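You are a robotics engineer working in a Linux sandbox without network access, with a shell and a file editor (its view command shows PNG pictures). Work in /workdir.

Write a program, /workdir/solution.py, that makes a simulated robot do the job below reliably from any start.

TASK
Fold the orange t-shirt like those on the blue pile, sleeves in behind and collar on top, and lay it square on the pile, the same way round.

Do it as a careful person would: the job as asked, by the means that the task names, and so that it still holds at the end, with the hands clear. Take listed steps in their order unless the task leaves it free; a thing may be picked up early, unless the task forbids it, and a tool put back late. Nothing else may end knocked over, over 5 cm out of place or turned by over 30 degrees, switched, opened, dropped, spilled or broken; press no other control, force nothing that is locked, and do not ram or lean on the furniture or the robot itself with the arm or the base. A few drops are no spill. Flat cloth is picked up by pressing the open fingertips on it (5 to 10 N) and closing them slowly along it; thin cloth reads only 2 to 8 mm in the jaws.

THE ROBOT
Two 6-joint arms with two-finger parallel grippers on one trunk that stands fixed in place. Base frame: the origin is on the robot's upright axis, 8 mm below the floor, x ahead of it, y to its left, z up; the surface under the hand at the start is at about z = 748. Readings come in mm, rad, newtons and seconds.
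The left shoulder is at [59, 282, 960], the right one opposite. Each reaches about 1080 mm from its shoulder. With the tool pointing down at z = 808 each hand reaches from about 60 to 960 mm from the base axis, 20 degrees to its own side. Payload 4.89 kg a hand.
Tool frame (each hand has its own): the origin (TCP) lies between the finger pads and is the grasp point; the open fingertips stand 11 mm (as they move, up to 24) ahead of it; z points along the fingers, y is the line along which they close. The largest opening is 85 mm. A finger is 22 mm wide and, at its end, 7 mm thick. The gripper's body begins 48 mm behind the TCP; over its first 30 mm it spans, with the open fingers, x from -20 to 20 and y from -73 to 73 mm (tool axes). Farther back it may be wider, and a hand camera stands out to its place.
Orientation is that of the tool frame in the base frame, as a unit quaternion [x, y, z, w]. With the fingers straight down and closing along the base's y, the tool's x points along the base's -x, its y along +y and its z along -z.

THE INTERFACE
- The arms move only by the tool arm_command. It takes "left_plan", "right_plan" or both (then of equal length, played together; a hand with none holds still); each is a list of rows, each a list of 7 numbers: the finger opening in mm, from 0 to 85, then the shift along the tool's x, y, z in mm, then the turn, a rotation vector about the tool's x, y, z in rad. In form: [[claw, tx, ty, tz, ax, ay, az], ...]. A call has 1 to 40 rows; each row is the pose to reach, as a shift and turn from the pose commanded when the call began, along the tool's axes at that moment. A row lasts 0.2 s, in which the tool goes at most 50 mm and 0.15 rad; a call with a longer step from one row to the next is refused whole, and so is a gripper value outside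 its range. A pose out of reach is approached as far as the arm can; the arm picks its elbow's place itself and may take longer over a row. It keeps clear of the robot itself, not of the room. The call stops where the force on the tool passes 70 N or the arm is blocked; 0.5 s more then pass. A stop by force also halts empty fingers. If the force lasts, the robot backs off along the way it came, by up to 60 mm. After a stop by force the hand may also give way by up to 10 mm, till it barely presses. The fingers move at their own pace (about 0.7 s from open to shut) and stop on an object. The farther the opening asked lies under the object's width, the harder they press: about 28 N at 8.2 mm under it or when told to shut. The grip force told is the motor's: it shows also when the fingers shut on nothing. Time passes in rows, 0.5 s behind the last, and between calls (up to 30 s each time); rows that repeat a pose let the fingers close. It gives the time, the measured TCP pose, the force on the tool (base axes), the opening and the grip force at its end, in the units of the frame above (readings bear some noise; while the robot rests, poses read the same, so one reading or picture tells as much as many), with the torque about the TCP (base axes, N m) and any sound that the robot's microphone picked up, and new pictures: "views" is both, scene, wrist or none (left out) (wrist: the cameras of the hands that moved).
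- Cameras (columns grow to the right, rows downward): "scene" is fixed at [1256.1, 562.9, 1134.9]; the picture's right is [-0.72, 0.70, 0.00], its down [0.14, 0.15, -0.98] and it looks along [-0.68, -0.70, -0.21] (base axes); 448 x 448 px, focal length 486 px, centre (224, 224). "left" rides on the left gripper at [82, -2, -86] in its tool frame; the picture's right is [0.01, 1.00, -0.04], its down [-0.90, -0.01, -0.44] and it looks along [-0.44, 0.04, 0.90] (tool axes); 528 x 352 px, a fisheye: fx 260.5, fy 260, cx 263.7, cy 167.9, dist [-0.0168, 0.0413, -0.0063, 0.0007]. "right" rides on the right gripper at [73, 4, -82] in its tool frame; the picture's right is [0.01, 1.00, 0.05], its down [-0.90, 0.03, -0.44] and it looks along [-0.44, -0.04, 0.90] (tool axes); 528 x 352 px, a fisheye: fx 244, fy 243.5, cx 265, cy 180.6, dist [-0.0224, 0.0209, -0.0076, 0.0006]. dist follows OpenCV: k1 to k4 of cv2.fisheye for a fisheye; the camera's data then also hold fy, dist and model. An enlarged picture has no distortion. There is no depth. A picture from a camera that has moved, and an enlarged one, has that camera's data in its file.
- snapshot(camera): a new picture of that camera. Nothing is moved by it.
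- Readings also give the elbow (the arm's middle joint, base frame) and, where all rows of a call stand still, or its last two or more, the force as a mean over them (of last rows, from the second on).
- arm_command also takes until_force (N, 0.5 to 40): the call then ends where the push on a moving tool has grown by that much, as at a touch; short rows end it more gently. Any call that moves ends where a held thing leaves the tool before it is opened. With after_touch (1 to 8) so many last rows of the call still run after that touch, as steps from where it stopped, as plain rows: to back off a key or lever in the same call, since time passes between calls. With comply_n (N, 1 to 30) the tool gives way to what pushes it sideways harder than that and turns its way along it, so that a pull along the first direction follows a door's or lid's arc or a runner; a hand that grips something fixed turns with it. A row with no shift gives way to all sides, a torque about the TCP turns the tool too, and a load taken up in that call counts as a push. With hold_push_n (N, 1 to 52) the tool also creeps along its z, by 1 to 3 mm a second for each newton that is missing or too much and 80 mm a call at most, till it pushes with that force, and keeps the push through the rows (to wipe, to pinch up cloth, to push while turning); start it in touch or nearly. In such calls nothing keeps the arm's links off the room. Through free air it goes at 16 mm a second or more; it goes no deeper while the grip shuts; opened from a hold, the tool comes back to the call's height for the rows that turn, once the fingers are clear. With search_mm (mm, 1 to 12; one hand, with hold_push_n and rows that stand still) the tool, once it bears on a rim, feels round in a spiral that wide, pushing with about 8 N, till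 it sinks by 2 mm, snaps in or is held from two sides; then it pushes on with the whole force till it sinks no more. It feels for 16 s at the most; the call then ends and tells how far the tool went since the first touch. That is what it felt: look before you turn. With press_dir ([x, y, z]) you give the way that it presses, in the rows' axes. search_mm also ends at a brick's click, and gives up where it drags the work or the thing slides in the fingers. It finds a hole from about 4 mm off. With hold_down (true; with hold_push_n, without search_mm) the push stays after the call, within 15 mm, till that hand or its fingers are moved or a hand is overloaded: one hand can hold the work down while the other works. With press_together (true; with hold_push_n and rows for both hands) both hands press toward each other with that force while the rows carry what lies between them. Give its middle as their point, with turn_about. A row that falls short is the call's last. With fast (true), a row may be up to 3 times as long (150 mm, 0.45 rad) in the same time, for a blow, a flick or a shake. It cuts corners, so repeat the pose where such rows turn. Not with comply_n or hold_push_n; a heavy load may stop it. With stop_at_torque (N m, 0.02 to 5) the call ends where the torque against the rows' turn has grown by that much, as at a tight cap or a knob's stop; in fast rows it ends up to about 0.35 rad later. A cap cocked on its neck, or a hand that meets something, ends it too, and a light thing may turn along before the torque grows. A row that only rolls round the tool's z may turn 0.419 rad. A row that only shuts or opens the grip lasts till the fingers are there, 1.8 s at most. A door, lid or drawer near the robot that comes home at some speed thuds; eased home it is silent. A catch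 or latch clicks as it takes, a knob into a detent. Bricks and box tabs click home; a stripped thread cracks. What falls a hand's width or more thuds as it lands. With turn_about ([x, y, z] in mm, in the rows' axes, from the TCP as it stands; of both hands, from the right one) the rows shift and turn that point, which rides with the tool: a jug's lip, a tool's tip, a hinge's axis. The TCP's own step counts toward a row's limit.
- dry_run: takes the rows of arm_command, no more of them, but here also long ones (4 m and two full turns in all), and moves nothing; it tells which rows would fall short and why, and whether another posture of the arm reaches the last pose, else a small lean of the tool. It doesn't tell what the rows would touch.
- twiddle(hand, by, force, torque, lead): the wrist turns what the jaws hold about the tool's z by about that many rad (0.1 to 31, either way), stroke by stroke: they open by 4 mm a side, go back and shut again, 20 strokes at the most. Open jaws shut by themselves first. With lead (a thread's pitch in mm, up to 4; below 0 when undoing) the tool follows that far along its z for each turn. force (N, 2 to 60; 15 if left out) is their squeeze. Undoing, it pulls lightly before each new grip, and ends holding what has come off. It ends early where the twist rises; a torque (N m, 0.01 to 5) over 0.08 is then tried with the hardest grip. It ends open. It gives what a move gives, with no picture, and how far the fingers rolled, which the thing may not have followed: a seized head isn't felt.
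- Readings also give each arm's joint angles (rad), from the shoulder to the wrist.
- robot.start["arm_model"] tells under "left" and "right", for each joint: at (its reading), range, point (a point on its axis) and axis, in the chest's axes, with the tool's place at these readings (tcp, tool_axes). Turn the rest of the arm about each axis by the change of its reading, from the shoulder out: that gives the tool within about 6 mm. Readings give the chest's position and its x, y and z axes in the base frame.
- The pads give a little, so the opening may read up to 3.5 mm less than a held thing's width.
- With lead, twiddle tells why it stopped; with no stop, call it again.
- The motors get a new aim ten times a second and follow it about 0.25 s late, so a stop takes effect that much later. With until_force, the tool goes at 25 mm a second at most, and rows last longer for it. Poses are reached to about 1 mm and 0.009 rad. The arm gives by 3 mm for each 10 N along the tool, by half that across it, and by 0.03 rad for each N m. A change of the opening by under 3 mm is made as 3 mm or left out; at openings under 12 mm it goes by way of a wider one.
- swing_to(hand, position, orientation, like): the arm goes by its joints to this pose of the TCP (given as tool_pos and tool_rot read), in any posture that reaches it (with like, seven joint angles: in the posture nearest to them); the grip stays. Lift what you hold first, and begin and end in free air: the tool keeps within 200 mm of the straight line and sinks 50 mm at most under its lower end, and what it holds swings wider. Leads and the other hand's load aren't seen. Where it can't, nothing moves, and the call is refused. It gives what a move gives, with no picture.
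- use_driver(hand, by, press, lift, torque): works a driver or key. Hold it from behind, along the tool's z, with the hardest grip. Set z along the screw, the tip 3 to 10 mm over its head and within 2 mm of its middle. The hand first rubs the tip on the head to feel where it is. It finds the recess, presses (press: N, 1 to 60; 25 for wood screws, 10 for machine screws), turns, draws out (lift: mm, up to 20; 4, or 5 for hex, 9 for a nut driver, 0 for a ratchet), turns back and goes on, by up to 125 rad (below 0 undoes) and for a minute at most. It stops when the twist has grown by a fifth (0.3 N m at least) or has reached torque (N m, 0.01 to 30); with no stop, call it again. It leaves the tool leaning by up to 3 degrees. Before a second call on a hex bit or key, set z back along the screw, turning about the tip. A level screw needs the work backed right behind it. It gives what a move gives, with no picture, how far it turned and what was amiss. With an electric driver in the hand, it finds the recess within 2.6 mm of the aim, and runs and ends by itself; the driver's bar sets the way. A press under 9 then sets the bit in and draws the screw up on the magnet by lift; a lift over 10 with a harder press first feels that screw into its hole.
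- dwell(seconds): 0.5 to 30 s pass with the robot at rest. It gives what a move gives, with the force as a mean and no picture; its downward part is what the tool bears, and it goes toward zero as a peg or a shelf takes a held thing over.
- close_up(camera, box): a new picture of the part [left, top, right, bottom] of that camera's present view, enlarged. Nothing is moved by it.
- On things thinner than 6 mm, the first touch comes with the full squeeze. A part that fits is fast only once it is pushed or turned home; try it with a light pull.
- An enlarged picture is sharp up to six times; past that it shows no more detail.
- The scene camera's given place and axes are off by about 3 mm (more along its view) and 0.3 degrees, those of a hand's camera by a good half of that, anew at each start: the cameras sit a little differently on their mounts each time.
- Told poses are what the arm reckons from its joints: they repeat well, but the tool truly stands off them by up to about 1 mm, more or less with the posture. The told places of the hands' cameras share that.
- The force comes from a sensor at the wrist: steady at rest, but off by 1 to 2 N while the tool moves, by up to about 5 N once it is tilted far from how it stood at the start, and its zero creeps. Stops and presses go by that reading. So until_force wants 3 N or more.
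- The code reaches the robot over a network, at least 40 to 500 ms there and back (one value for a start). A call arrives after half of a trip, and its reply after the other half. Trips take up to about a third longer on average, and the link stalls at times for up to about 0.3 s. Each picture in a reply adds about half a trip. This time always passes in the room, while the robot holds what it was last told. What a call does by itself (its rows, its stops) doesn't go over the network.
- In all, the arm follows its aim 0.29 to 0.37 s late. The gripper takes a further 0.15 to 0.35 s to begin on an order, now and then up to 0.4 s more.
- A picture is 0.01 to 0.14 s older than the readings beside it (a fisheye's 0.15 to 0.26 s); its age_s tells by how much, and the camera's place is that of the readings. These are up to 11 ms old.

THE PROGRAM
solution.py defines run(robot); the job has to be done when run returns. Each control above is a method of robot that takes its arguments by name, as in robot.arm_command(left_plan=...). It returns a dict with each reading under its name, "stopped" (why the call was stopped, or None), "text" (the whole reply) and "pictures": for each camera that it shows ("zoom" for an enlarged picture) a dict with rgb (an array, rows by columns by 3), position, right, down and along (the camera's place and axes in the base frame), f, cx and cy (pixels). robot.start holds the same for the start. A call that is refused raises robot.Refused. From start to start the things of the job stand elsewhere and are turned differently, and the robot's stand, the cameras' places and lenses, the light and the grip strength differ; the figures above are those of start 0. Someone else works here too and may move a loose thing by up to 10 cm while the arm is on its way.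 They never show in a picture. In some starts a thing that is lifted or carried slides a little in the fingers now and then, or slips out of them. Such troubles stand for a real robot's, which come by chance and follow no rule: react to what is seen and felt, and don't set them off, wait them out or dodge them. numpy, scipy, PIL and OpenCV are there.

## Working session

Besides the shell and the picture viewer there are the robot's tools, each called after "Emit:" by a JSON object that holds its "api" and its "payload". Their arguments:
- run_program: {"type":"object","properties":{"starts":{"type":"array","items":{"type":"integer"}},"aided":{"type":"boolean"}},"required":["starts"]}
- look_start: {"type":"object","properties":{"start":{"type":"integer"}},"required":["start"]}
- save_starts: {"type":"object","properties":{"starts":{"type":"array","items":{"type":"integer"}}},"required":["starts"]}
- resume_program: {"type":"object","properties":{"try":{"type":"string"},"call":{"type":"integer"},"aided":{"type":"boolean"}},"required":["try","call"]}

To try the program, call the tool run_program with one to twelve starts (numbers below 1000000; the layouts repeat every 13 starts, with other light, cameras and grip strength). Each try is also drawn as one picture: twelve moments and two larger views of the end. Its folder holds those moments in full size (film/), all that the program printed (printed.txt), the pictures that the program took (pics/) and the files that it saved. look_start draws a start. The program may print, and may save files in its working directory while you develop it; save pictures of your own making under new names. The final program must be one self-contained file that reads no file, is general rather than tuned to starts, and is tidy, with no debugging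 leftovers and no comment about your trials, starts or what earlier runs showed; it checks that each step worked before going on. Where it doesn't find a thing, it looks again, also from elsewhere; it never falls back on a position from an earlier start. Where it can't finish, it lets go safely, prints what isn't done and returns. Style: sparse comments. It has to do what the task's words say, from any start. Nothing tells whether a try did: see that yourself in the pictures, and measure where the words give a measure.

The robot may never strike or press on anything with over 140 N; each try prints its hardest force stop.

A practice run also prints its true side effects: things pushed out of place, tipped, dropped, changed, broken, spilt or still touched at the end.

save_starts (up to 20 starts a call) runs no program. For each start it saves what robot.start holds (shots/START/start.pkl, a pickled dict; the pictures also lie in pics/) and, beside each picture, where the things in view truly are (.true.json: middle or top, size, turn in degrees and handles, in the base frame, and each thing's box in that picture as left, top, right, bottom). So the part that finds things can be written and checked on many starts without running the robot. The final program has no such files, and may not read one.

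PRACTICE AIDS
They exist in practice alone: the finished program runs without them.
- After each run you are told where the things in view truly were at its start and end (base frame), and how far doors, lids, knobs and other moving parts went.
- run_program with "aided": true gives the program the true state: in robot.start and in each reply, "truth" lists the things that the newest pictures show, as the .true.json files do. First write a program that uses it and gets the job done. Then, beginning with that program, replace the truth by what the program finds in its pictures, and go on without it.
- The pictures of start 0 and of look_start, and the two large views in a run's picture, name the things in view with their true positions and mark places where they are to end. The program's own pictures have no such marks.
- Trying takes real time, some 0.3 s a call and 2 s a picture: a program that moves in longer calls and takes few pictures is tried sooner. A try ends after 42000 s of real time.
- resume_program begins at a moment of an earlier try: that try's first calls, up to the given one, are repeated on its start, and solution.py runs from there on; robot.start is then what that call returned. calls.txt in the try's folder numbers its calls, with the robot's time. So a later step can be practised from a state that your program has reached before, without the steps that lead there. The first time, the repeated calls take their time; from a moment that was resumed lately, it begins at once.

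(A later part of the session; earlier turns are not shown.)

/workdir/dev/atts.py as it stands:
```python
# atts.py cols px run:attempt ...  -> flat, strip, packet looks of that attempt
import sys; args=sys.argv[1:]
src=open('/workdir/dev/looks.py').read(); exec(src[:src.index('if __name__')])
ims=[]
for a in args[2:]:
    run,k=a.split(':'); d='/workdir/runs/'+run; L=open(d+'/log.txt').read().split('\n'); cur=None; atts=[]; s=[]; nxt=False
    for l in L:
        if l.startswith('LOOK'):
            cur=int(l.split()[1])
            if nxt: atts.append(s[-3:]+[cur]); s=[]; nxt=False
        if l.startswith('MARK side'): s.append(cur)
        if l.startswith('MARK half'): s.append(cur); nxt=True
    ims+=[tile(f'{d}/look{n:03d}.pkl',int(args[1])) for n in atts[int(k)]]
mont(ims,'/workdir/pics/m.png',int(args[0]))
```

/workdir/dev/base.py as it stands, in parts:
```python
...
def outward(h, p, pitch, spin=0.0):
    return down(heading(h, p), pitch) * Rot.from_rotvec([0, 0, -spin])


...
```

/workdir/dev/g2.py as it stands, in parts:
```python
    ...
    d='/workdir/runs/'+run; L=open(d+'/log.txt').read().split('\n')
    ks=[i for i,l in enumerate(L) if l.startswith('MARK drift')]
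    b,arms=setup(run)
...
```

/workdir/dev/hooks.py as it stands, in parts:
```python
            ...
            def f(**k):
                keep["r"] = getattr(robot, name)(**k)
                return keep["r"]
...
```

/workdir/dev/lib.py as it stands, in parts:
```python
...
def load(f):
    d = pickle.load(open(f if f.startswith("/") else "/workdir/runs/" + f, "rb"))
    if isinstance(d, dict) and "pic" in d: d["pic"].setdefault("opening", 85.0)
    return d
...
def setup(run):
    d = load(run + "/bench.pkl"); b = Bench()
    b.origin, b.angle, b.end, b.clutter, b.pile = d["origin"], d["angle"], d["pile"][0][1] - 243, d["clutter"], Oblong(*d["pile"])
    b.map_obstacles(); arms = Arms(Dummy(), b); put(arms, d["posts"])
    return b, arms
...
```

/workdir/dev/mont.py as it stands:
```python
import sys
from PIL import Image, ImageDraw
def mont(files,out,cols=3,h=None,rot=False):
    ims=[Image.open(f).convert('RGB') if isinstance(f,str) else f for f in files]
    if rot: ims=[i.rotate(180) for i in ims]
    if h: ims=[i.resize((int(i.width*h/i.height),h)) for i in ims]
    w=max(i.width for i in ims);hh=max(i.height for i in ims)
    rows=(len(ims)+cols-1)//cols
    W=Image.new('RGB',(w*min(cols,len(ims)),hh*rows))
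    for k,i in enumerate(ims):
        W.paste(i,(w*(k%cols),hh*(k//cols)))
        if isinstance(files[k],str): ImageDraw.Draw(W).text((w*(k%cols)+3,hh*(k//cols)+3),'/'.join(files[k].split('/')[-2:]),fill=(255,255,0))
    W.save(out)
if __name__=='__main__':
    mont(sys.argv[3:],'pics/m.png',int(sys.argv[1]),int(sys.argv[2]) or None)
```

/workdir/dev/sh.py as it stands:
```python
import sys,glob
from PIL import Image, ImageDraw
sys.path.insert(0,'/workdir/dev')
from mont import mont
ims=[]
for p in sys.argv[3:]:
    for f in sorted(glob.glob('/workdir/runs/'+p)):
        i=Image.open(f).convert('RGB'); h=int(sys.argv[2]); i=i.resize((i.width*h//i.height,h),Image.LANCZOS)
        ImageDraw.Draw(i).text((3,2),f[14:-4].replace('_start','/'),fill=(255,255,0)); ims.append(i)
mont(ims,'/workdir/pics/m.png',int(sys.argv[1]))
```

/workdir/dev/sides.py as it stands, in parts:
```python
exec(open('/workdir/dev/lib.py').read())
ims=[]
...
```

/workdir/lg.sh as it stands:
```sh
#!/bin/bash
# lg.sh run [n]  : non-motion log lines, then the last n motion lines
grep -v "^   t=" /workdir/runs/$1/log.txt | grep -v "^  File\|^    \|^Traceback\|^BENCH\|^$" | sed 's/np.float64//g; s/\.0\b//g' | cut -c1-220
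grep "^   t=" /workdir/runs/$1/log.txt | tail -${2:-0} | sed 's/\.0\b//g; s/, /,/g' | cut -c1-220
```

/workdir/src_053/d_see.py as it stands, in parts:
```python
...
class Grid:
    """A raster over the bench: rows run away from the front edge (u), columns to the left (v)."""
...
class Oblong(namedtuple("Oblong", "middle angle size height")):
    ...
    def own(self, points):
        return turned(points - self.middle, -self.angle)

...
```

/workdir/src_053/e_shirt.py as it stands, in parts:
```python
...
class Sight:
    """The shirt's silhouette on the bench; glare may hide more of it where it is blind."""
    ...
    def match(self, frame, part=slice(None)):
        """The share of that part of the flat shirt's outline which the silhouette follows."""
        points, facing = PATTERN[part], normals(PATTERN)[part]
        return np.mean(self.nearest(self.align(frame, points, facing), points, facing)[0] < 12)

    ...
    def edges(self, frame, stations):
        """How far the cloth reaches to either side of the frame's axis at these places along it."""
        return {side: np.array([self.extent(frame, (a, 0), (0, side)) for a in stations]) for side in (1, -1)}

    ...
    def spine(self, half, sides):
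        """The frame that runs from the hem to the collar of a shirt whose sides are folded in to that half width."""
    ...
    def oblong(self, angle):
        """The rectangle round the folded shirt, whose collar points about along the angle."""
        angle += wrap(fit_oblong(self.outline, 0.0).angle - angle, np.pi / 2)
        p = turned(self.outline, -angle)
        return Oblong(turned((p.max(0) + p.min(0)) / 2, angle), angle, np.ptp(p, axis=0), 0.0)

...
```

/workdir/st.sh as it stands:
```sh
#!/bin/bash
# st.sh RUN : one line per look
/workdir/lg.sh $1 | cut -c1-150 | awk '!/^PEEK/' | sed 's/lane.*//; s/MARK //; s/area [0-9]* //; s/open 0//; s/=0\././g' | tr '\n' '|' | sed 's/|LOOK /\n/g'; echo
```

View /workdir/pics/m.png

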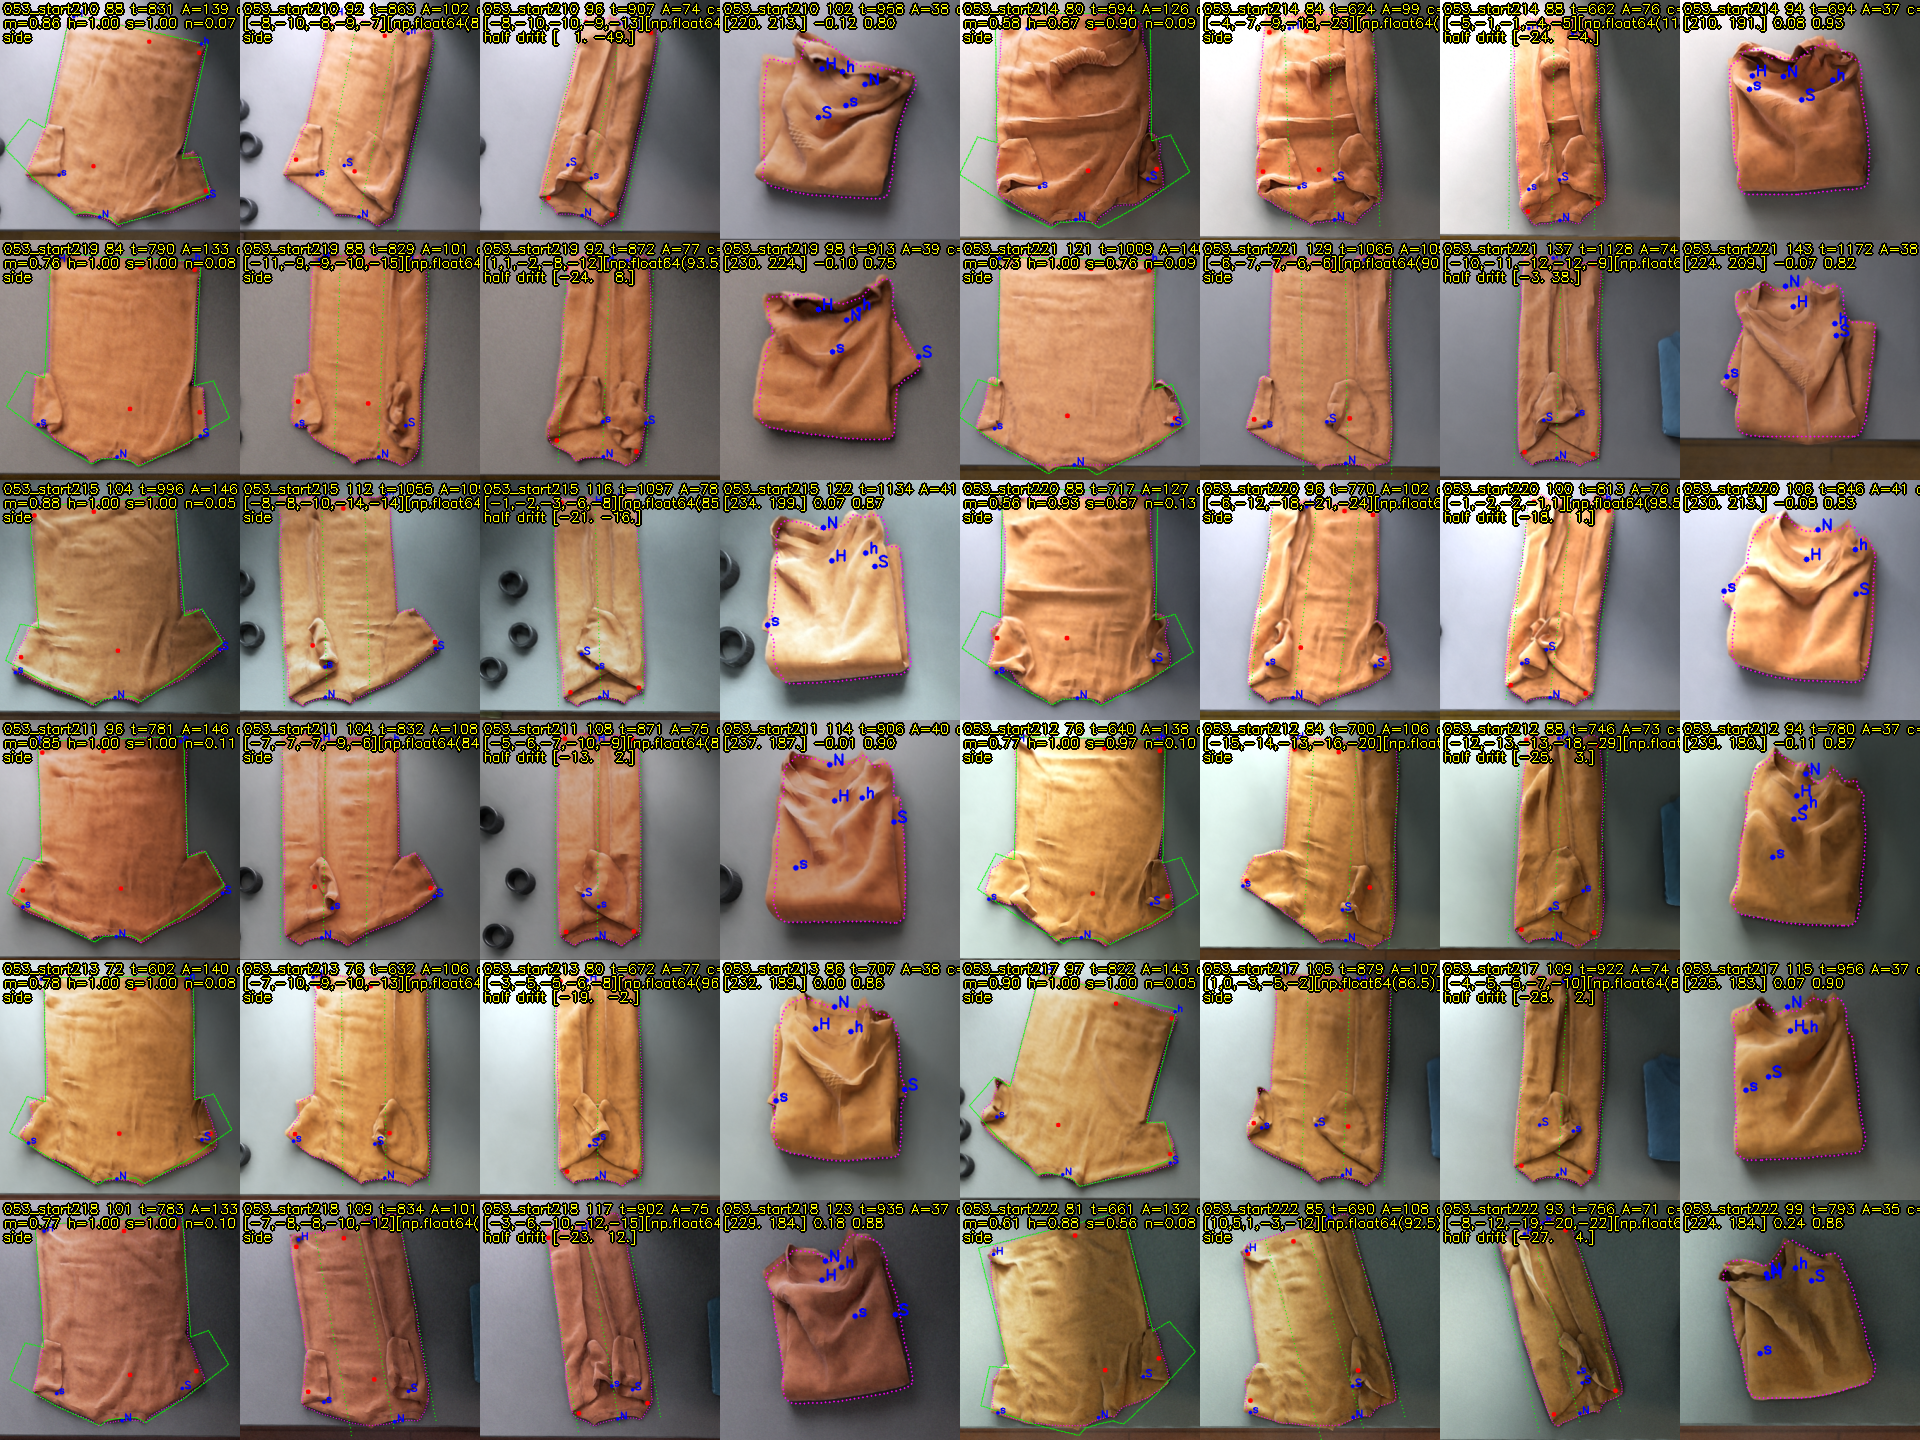

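```bash
cd /workdir && for r in 036 037 041 043 049 050 052 053; do grep -h "MARK drift" runs/${r}_*/log.txt | sed 's/MARK drift//; s/\.//g; s/  */ /g' | tr -d '\n'; echo; done; ls runs/053_start210/k*top* runs/053_start221/k*top*; python3 dev/sh.py 3 400 '053_start210/k_09*top*' '053_start221/k_11*top*' && echo ok
```

```text
 [-21 -6] [-21 14] [-23 10] [-16 -1] [-27 14] [-13 5] [-21 16] [-13 17] [-23 16] [-16 -10]
 [-28 -4] [-17 8] [-25 13] [-20 15] [-14 9] [-10 19] [-18 8] [-20 1] [-22 10] [-22 -2] [-21 -0] [-17 10] [-23 10] [-15 11] [-26 0] [-18 -17] [-30 4]
 [-13 -6] [-8 12] [-16 8] [-28 16] [-17 4] [-17 4] [ 0 -26] [-19 8] [-24 0] [-14 3] [-11 2]
 [-9 16] [-14 12] [-12 -2] [-16 0] [-19 -4] [-28 6] [-21 16] [-9 24] [ -6 -27] [-12 -6] [-15 -2] [-18 4]
 [-18 -0] [-13 12] [-25 2] [-20 6] [-23 9] [-17 10] [-16 10] [-19 7] [-20 2] [-16 -2] [-23 6] [-20 8] [-18 -6]
 [-15 -4] [-23 12] [-16 10] [-18 2] [-17 14] [-14 -0] [-26 2] [-10 22] [-18 2] [-20 7] [-26 20] [-21 12]
 [-18 2] [-31 -3] [-14 14] [-31 30] [-20 -3] [-42 13] [-22 14] [-27 7] [-12 10] [-33 -6] [-11 26] [-36 17] [ 0 12] [-22 -2] [-18 -0] [-45 19] [-17 8] [-23 0] [-19 2] [-40 16] [-23 20] [-28 18] [-9 16] [-20 11]
 [-12 3] [ 1 -49] [-14 -3] [-13 2] [-16 -6] [-25 3] [-21 -4] [-19 -2] [-16 9] [-24 -4] [-21 10] [-21 -16] [-13 12] [-28 2] [-20 -2] [-23 12] [-21 10] [-24 8] [-21 -2] [-18 1] [-17 -0] [-3 38] [-41 4] [-27 4]
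runs/053_start210/k_0331_top_left.png
runs/053_start210/k_0331_top_right.png
runs/053_start210/k_0331_top_scene.png
runs/053_start210/k_0939_top_left.png
runs/053_start210/k_0939_top_right.png
runs/053_start210/k_0939_top_scene.png
runs/053_start221/k_0364_top_left.png
runs/053_start221/k_0364_top_right.png
runs/053_start221/k_0364_top_scene.png
runs/053_start221/k_1155_top_left.png
runs/053_start221/k_1155_top_right.png
runs/053_start221/k_1155_top_scene.png
ok
```

View /workdir/pics/m.png

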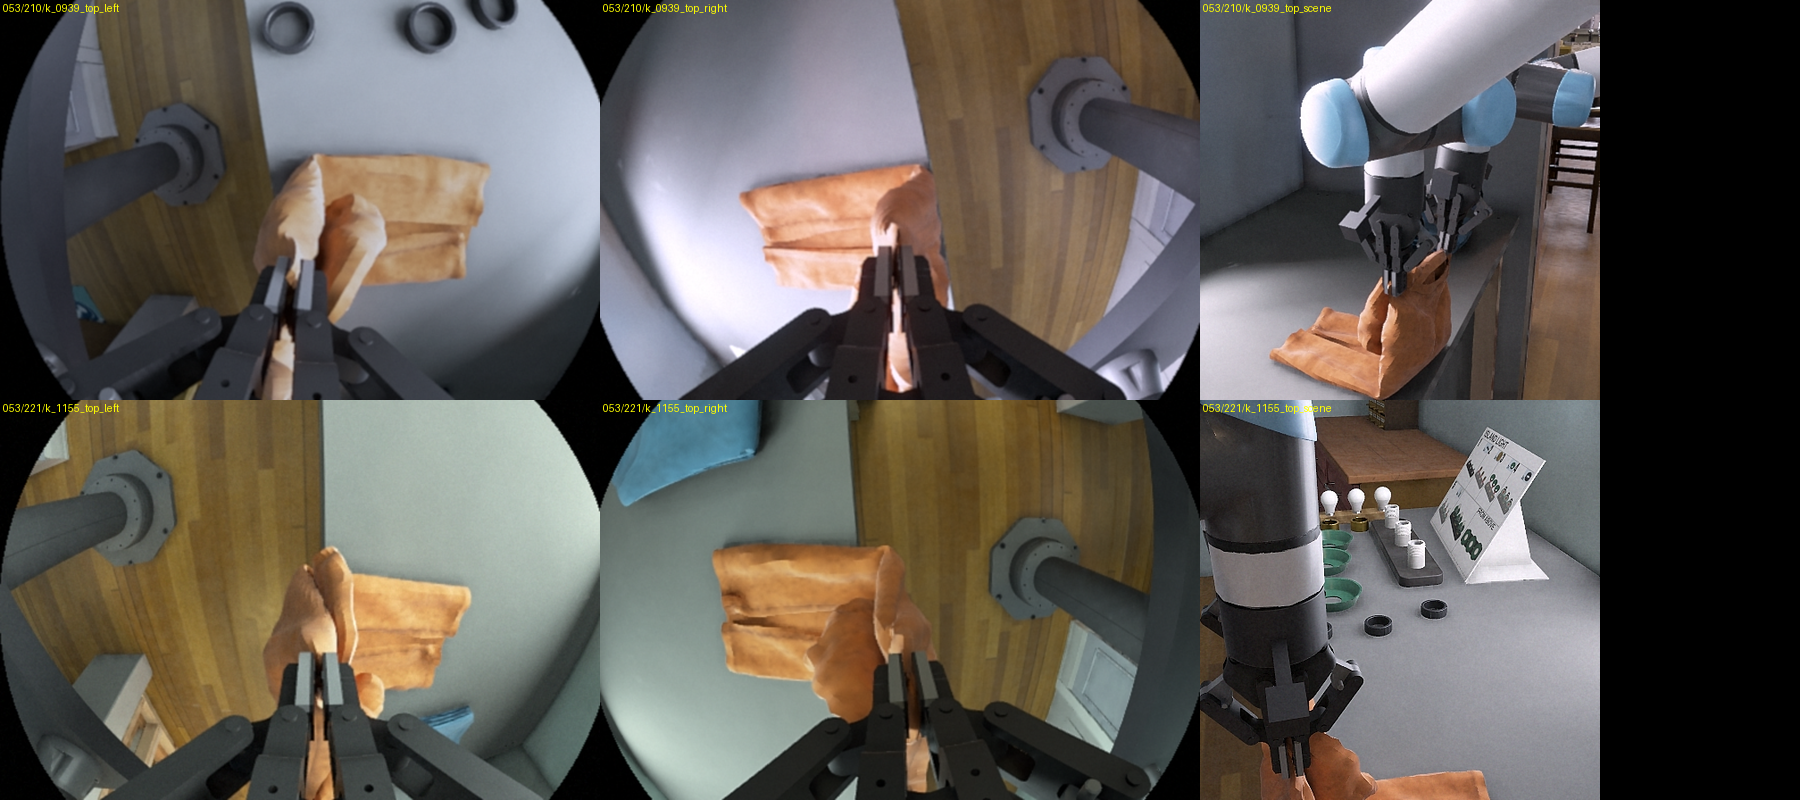

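```bash
cd /workdir && cat mv.sh; ./mv.sh 053_start210 'LOOK 96 ' 9; ./mv.sh 053_start221 'LOOK 137 ' 9
```

```text
#!/bin/bash
# mv.sh RUN 'start pattern' n : compact log lines after a pattern
grep "$2" -A$3 /workdir/runs/$1/log.txt | head -$(($3+1)) | sed -E 's/real=[0-9]* //; s/ e=[0-9.]*//g; s/ F=\[[^]]*\]//g; s/, /,/g; s/([0-9]{2,})\.[0-9]\b/\1/g; s/\.0\b//g; s/\b0\././g; s/^ *//; s/area [0-9]* //' | cut -c1-150
LOOK 96 open .49 top 52 lane 54 [[457,59,7],[444,32,9],[150,172,13],[121,120,9],[41,141,1]]
MARK [-8,-10,-10,-9,-13][np.float64(82),np.float64(95)]
MARK half
t=920 n=23 l: [78,213,.5] y=-1.78 ln=[.15,-.03] o=46 r: [42,75,.5] y=1.36 ln=[.15,-.03] o=46 
t=926 n=1 l: [78,213,.5] y=-1.78 ln=[.15,-.03] o=2.7 r: [42,75,.5] y=1.36 ln=[.15,-.03] o=5.7 
t=928 n=8 l: [86,211,-.5] y=-1.78 ln=[.06,-.01] o=58 r: [42,75,.5] y=1.36 ln=[.15,-.03] o=5.7 
t=935 n=1 l: [86,211,-.5] y=-1.78 ln=[.06,-.01] o=6.1 r: [42,75,.5] y=1.36 ln=[.15,-.03] o=5.7 
t=939 n=16 l: [50,219,160] y=-1.78 ln=[0,0] o=4.6 r: [20,79,166] y=1.36 ln=[.14,.02] o=2.7 
MARK drift [  1. -49.]
PEEK top [('orange t',[82,161,55],935)]
LOOK 137 open .5 top 36 lane 52 [[471,-39,13],[458,-75,20],[125,-19,14],[136,-90,19],[44,-47,1]]
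MARK [-10,-11,-12,-12,-9][np.float64(94),np.float64(85)]
MARK half
t=1138 n=20 l: [57,21,.5] y=-1.57 ln=[.15,-0] o=46 r: [53,-124,.5] y=1.57 ln=[.15,-0] o=45 
t=1144 n=1 l: [57,21,.5] y=-1.57 ln=[.15,-0] o=4.3 r: [53,-124,.5] y=1.57 ln=[.15,-0] o=2.7 
t=1147 n=8 l: [57,21,.5] y=-1.57 ln=[.15,-0] o=4.3 r: [61,-124,-.5] y=1.57 ln=[.06,-0] o=57 
t=1150 n=1 l: [57,21,.5] y=-1.57 ln=[.15,-0] o=4.3 r: [61,-124,-.5] y=1.57 ln=[.06,-0] o=4.9 
t=1155 n=19 l: [-25,21,165] y=-1.57 ln=[.13,-.06] o=3.5 r: [-29,-124,165] y=1.57 ln=[0,0] o=4.9 
MARK drift [-3. 38.]
PEEK top [('orange t',[18,-70,53],947),('folded b',[197,-351,30],''),('folded b',[208,-358,9],'')]
```

```bash
cd /workdir && cat > dev/repinch.py <<'E'
import glob,re,sys
for d in [d for p in sys.argv[1].split(',') for d in sorted(glob.glob('/workdir/runs/'+p))]:
    L=open(d+'/log.txt').read().split('\n')
    for k,l in enumerate(L):
        if not l.startswith('MARK half'): continue
        os_=[]
        for m in L[k+1:k+14]:
            if m.startswith('MARK drift'):
                nx=[x for x in L[k+1:] if re.match(r'MARK \[\d+\. \d+\.\]',x)]
                if len(os_)>3 or abs(float(m.strip(']').split()[-1]))>17: print(d[14:],[f"{a}/{b}" for a,b in os_[1:] if float(a)<20 and float(b)<20],m[11:],nx and nx[0][5:])
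                break
            if m.startswith('LOOK'): break
            o=re.findall(r' o=(\S+)',m)
            if len(o)==2: os_.append(o)
E
python3 dev/repinch.py '036*,037*,041*,043*,049*,050*,052*,053*'
```

```text
037_start132 ['4.0/4.8', '3.5/4.4'] [-10.  19.] [237. 180.] -0.14 0.87
041_start152 ['2.8/4.8', '6.0/4.8', '6.0/4.4'] [  0. -26.] [234. 190.] -0.03 0.90
043_start166 ['4.1/4.3', '3.6/4.3'] [-9. 24.] [231. 192.] 0.13 0.88
043_start167 ['2.5/3.7', '6.5/3.7', '5.6/3.1'] [ -6. -27.] [223. 203.] 0.06 0.92
050_start189 ['3.9/5.9', '3.9/5.5'] [-10.  22.] [232. 188.] -0.02 0.88
050_start194 ['3.6/3.6', '3.2/3.2'] [-26.  20.] [230. 190.] 0.18 0.86
052_start2012 ['3.5/6.5', '3.5/5.7'] [-11.  26.] [231. 182.] 0.04 0.91
052_start208 ['4.0/3.6', '3.6/3.6'] [-23.  20.] [231. 198.] 0.02 0.89
053_start210 ['2.7/5.7', '6.1/5.7', '4.6/2.7'] [  1. -49.] [220. 213.] -0.12 0.80
053_start221 ['4.3/2.7', '4.3/4.9', '3.5/4.9'] [-3. 38.] [224. 209.] -0.07 0.82
```

```bash
cd /workdir
cat > dev/sleeves2.py <<'E'
exec(open('/workdir/dev/lib.py').read())
I=lambda x:np.round(x).astype(int).tolist()
rows=[]
for d in [d for p in sys.argv[1].split(',') for d in sorted(glob.glob('/workdir/runs/'+p))]:
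    L=open(d+'/log.txt').read().split('\n'); b,_=setup(d.split('/')[-1]); atts=[]; s=[]; nxt=False
    for l in L:
        if l.startswith('LOOK'):
            cur=int(l.split()[1])
            if nxt: atts.append(s[-3:]+[cur]); s=[]; nxt=False
        if l.startswith('MARK side'): s.append(cur)
        if l.startswith('MARK half'): s.append(cur); nxt=True
    def K(n):
        K=load(f"{d}/look{n:03d}.pkl"); return K['truth'],Sight(Grid(K["low"], K["low"] + np.array(K["mask"].shape) - 0.5, 1.0), K["mask"])
    for k,a in enumerate(atts):
        if len(a)<4: continue
        t,s=K(a[0]); f=s.spine(91,[]); m=load(f"{d}/mark{a[1]:03d}.pkl")[0][-1][0]; top='R' if m[1,1]>m[0,1] else 'L'
        t2,s2=K(a[3]); pk=s2.oblong(b.pile.angle)
        if pk.size[0]>300: continue
        for i,side,nm in ((2,1,'R'),(3,-1,'L')):
            p=f.own(t[i,:2])*[1,side]; e=s.edges(f,range(-90,-171,-20))[side]
            rows.append((d[14:]+f':{k}',nm,nm==top,I(p),round(t[i,2]),I(e),I(-side*pk.own(t2[i,:2])[1]),a))
pickle.dump(rows,open('/tmp/sl.pkl','wb'))
E
python3 dev/sleeves2.py '036*,037*,041*,043*,049*,050*,053*' && python3 - <<'E'
import pickle,numpy as np
R=pickle.load(open('/tmp/sl.pkl','rb'))
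def cls(r):
    b,z=r[3][1],r[4]
    return 'flat' if b>215 else ('curl' if b>175 else 'over') if z>3 else ('tuckd' if b>175 else 'under')
for top in (True,False):
  for c in ('flat','curl','tuckd','over','under'):
    rs=[r for r in R if r[2]==top and cls(r)==c]; o=np.array([r[6] for r in rs])
    if len(rs): print('top' if top else 'bot',c,len(rs),'edge',np.percentile([np.mean(r[5]) for r in rs],[10,50,90]).round(),'out>=70:',(o>=70).sum(),'>=85:',(o>=85).sum(),sorted(o.tolist()))
E
```

```text
top flat 53 edge [219. 225. 232.] out>=70: 17 >=85: 5 [-56, -55, -54, -53, -52, -46, -39, -33, -33, -17, -6, 4, 7, 13, 17, 29, 34, 35, 36, 37, 45, 46, 48, 49, 53, 58, 58, 58, 60, 61, 62, 62, 65, 65, 66, 68, 72, 72, 73, 73, 74, 77, 77, 78, 78, 80, 81, 82, 86, 86, 89, 90, 92]
top curl 16 edge [195. 202. 210.] out>=70: 4 >=85: 4 [-24, -4, 15, 23, 30, 36, 39, 41, 46, 50, 51, 63, 88, 90, 92, 93]
top over 30 edge [160. 174. 190.] out>=70: 10 >=85: 5 [-27, -11, -8, -7, 5, 9, 13, 15, 29, 32, 35, 36, 36, 41, 42, 45, 47, 52, 59, 67, 72, 73, 80, 82, 83, 86, 88, 90, 91, 100]
bot flat 44 edge [217. 225. 229.] out>=70: 0 >=85: 0 [-70, -69, -58, -56, -51, -48, -47, -47, -44, -44, -43, -42, -42, -41, -41, -41, -40, -40, -40, -39, -38, -37, -37, -37, -35, -35, -35, -35, -29, -29, -28, -25, -25, -25, -24, -24, -23, -22, -19, -16, -16, -11, 38, 65]
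bot curl 21 edge [192. 198. 202.] out>=70: 3 >=85: 2 [-52, -46, -43, -41, -36, -31, -28, -27, -27, -19, -18, -4, 23, 23, 51, 53, 64, 67, 84, 93, 96]
bot tuckd 2 edge [200. 201. 201.] out>=70: 1 >=85: 1 [62, 99]
bot over 30 edge [157. 181. 192.] out>=70: 5 >=85: 1 [-37, -31, -30, -27, -21, -18, -16, -12, -6, 1, 2, 5, 12, 13, 31, 32, 33, 44, 45, 52, 52, 56, 62, 62, 66, 72, 76, 82, 84, 109]
bot under 2 edge [171. 171. 171.] out>=70: 2 >=85: 1 [84, 106]
```

```bash
cd /workdir; ./mv.sh 053_start212 'MARK bring' 5; ./mv.sh 053_start215 'MARK bring' 4; grep -n "close_up\|snapshot" runs/051_start2013/calls.txt | sed -n 19,26p | cut -c1-100; ./st.sh 053_start218 | head -6; ./st.sh 053_start220 | head -6
```

```text
MARK bring
t=237 n=19 l: [94,2.8,28] y=-.49 ln=[.11,-.06] o=50 r: [374,-5.2,28] y=.20 ln=[.12,.02] o=50 
t=240 n=10 l: [93,2.9,1] y=-.49 ln=[.11,-.06] o=50 r: [374,-6,29] y=.20 ln=[.12,.02] o=50 
t=243 n=10 l: [93,2.9,1.6] y=-.49 ln=[.11,-.06] o=50 r: [373,-6.4,1.2] y=.20 ln=[.12,.02] o=50 
t=246 n=11 l: [55,-89,119] y=-.49 ln=[0,0] o=50 r: [335,-97,119] y=.20 ln=[0,0] o=50 
t=249 n=14 l: [40,150,529] y=.00 ln=[.26,-0] o=85 r: [40,-149,529] y=-.00 ln=[.27,-0] o=85 
MARK bring
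t=243 n=22 l: [390,49,28] y=-.26 ln=[.23,-.06] o=50 r: [118,49,28] y=.41 ln=[.11,.05] o=50 
t=246 n=10 l: [391,50,.9] y=-.26 ln=[.23,-.07] o=50 r: [118,48,28] y=.41 ln=[.11,.05] o=50 
t=249 n=10 l: [391,50,1.3] y=-.26 ln=[.23,-.07] o=50 r: [117,49,1.7] y=.41 ln=[.11,.05] o=50 
t=253 n=14 l: [390,224,120] y=-.27 ln=[.14,-.01] o=50 r: [117,224,120] y=.41 ln=[.23,.15] o=50 
57:57 143.7 s close_up
58:58 144.0 s close_up
72:72 185.5 s snapshot
73:73 185.8 s snapshot
75:75 189.6 s close_up
76:76 189.9 s close_up
84:84 214.5 s snapshot
85:85 214.8 s snapshot
LOOK 12 .24 top 73 |m.18 h.00 s.50 n.17 t=-200
16 .26 top 70 |m.21 h.00 s.50 n.16 t=-250|hold 0
20 .86 top 26 |m.57 h.95 s=1.00 n.13 t=-26|hold 1
24 .9 top 24 |m.77 h=1.00 s.99 n.09 t=15|side
28 .7 top 37 |[1,0,-1,-2,-5][(94.5)]|bring
32 .7 top 33 |[2,2,0,0,-1][(92.5)]|side
LOOK 12 .24 top 73 |m.18 h.00 s.50 n.21 t=-217
16 .25 top 63 |m.19 h.00 s.50 n.12 t=-265|hold 0
20 .8 top 26 |m.46 h.83 s.60 n.17 t=-32|hold 1
24 .9 top 24 |m.77 h=1.00 s=1.00 n.09 t=13|bring
28 .91 top 24 |m.73 h=1.00 s.99 n.08 t=15|side
32 .7 top 41 |[-13,-12,-14,-15,-18][(82.5)]|bring
```

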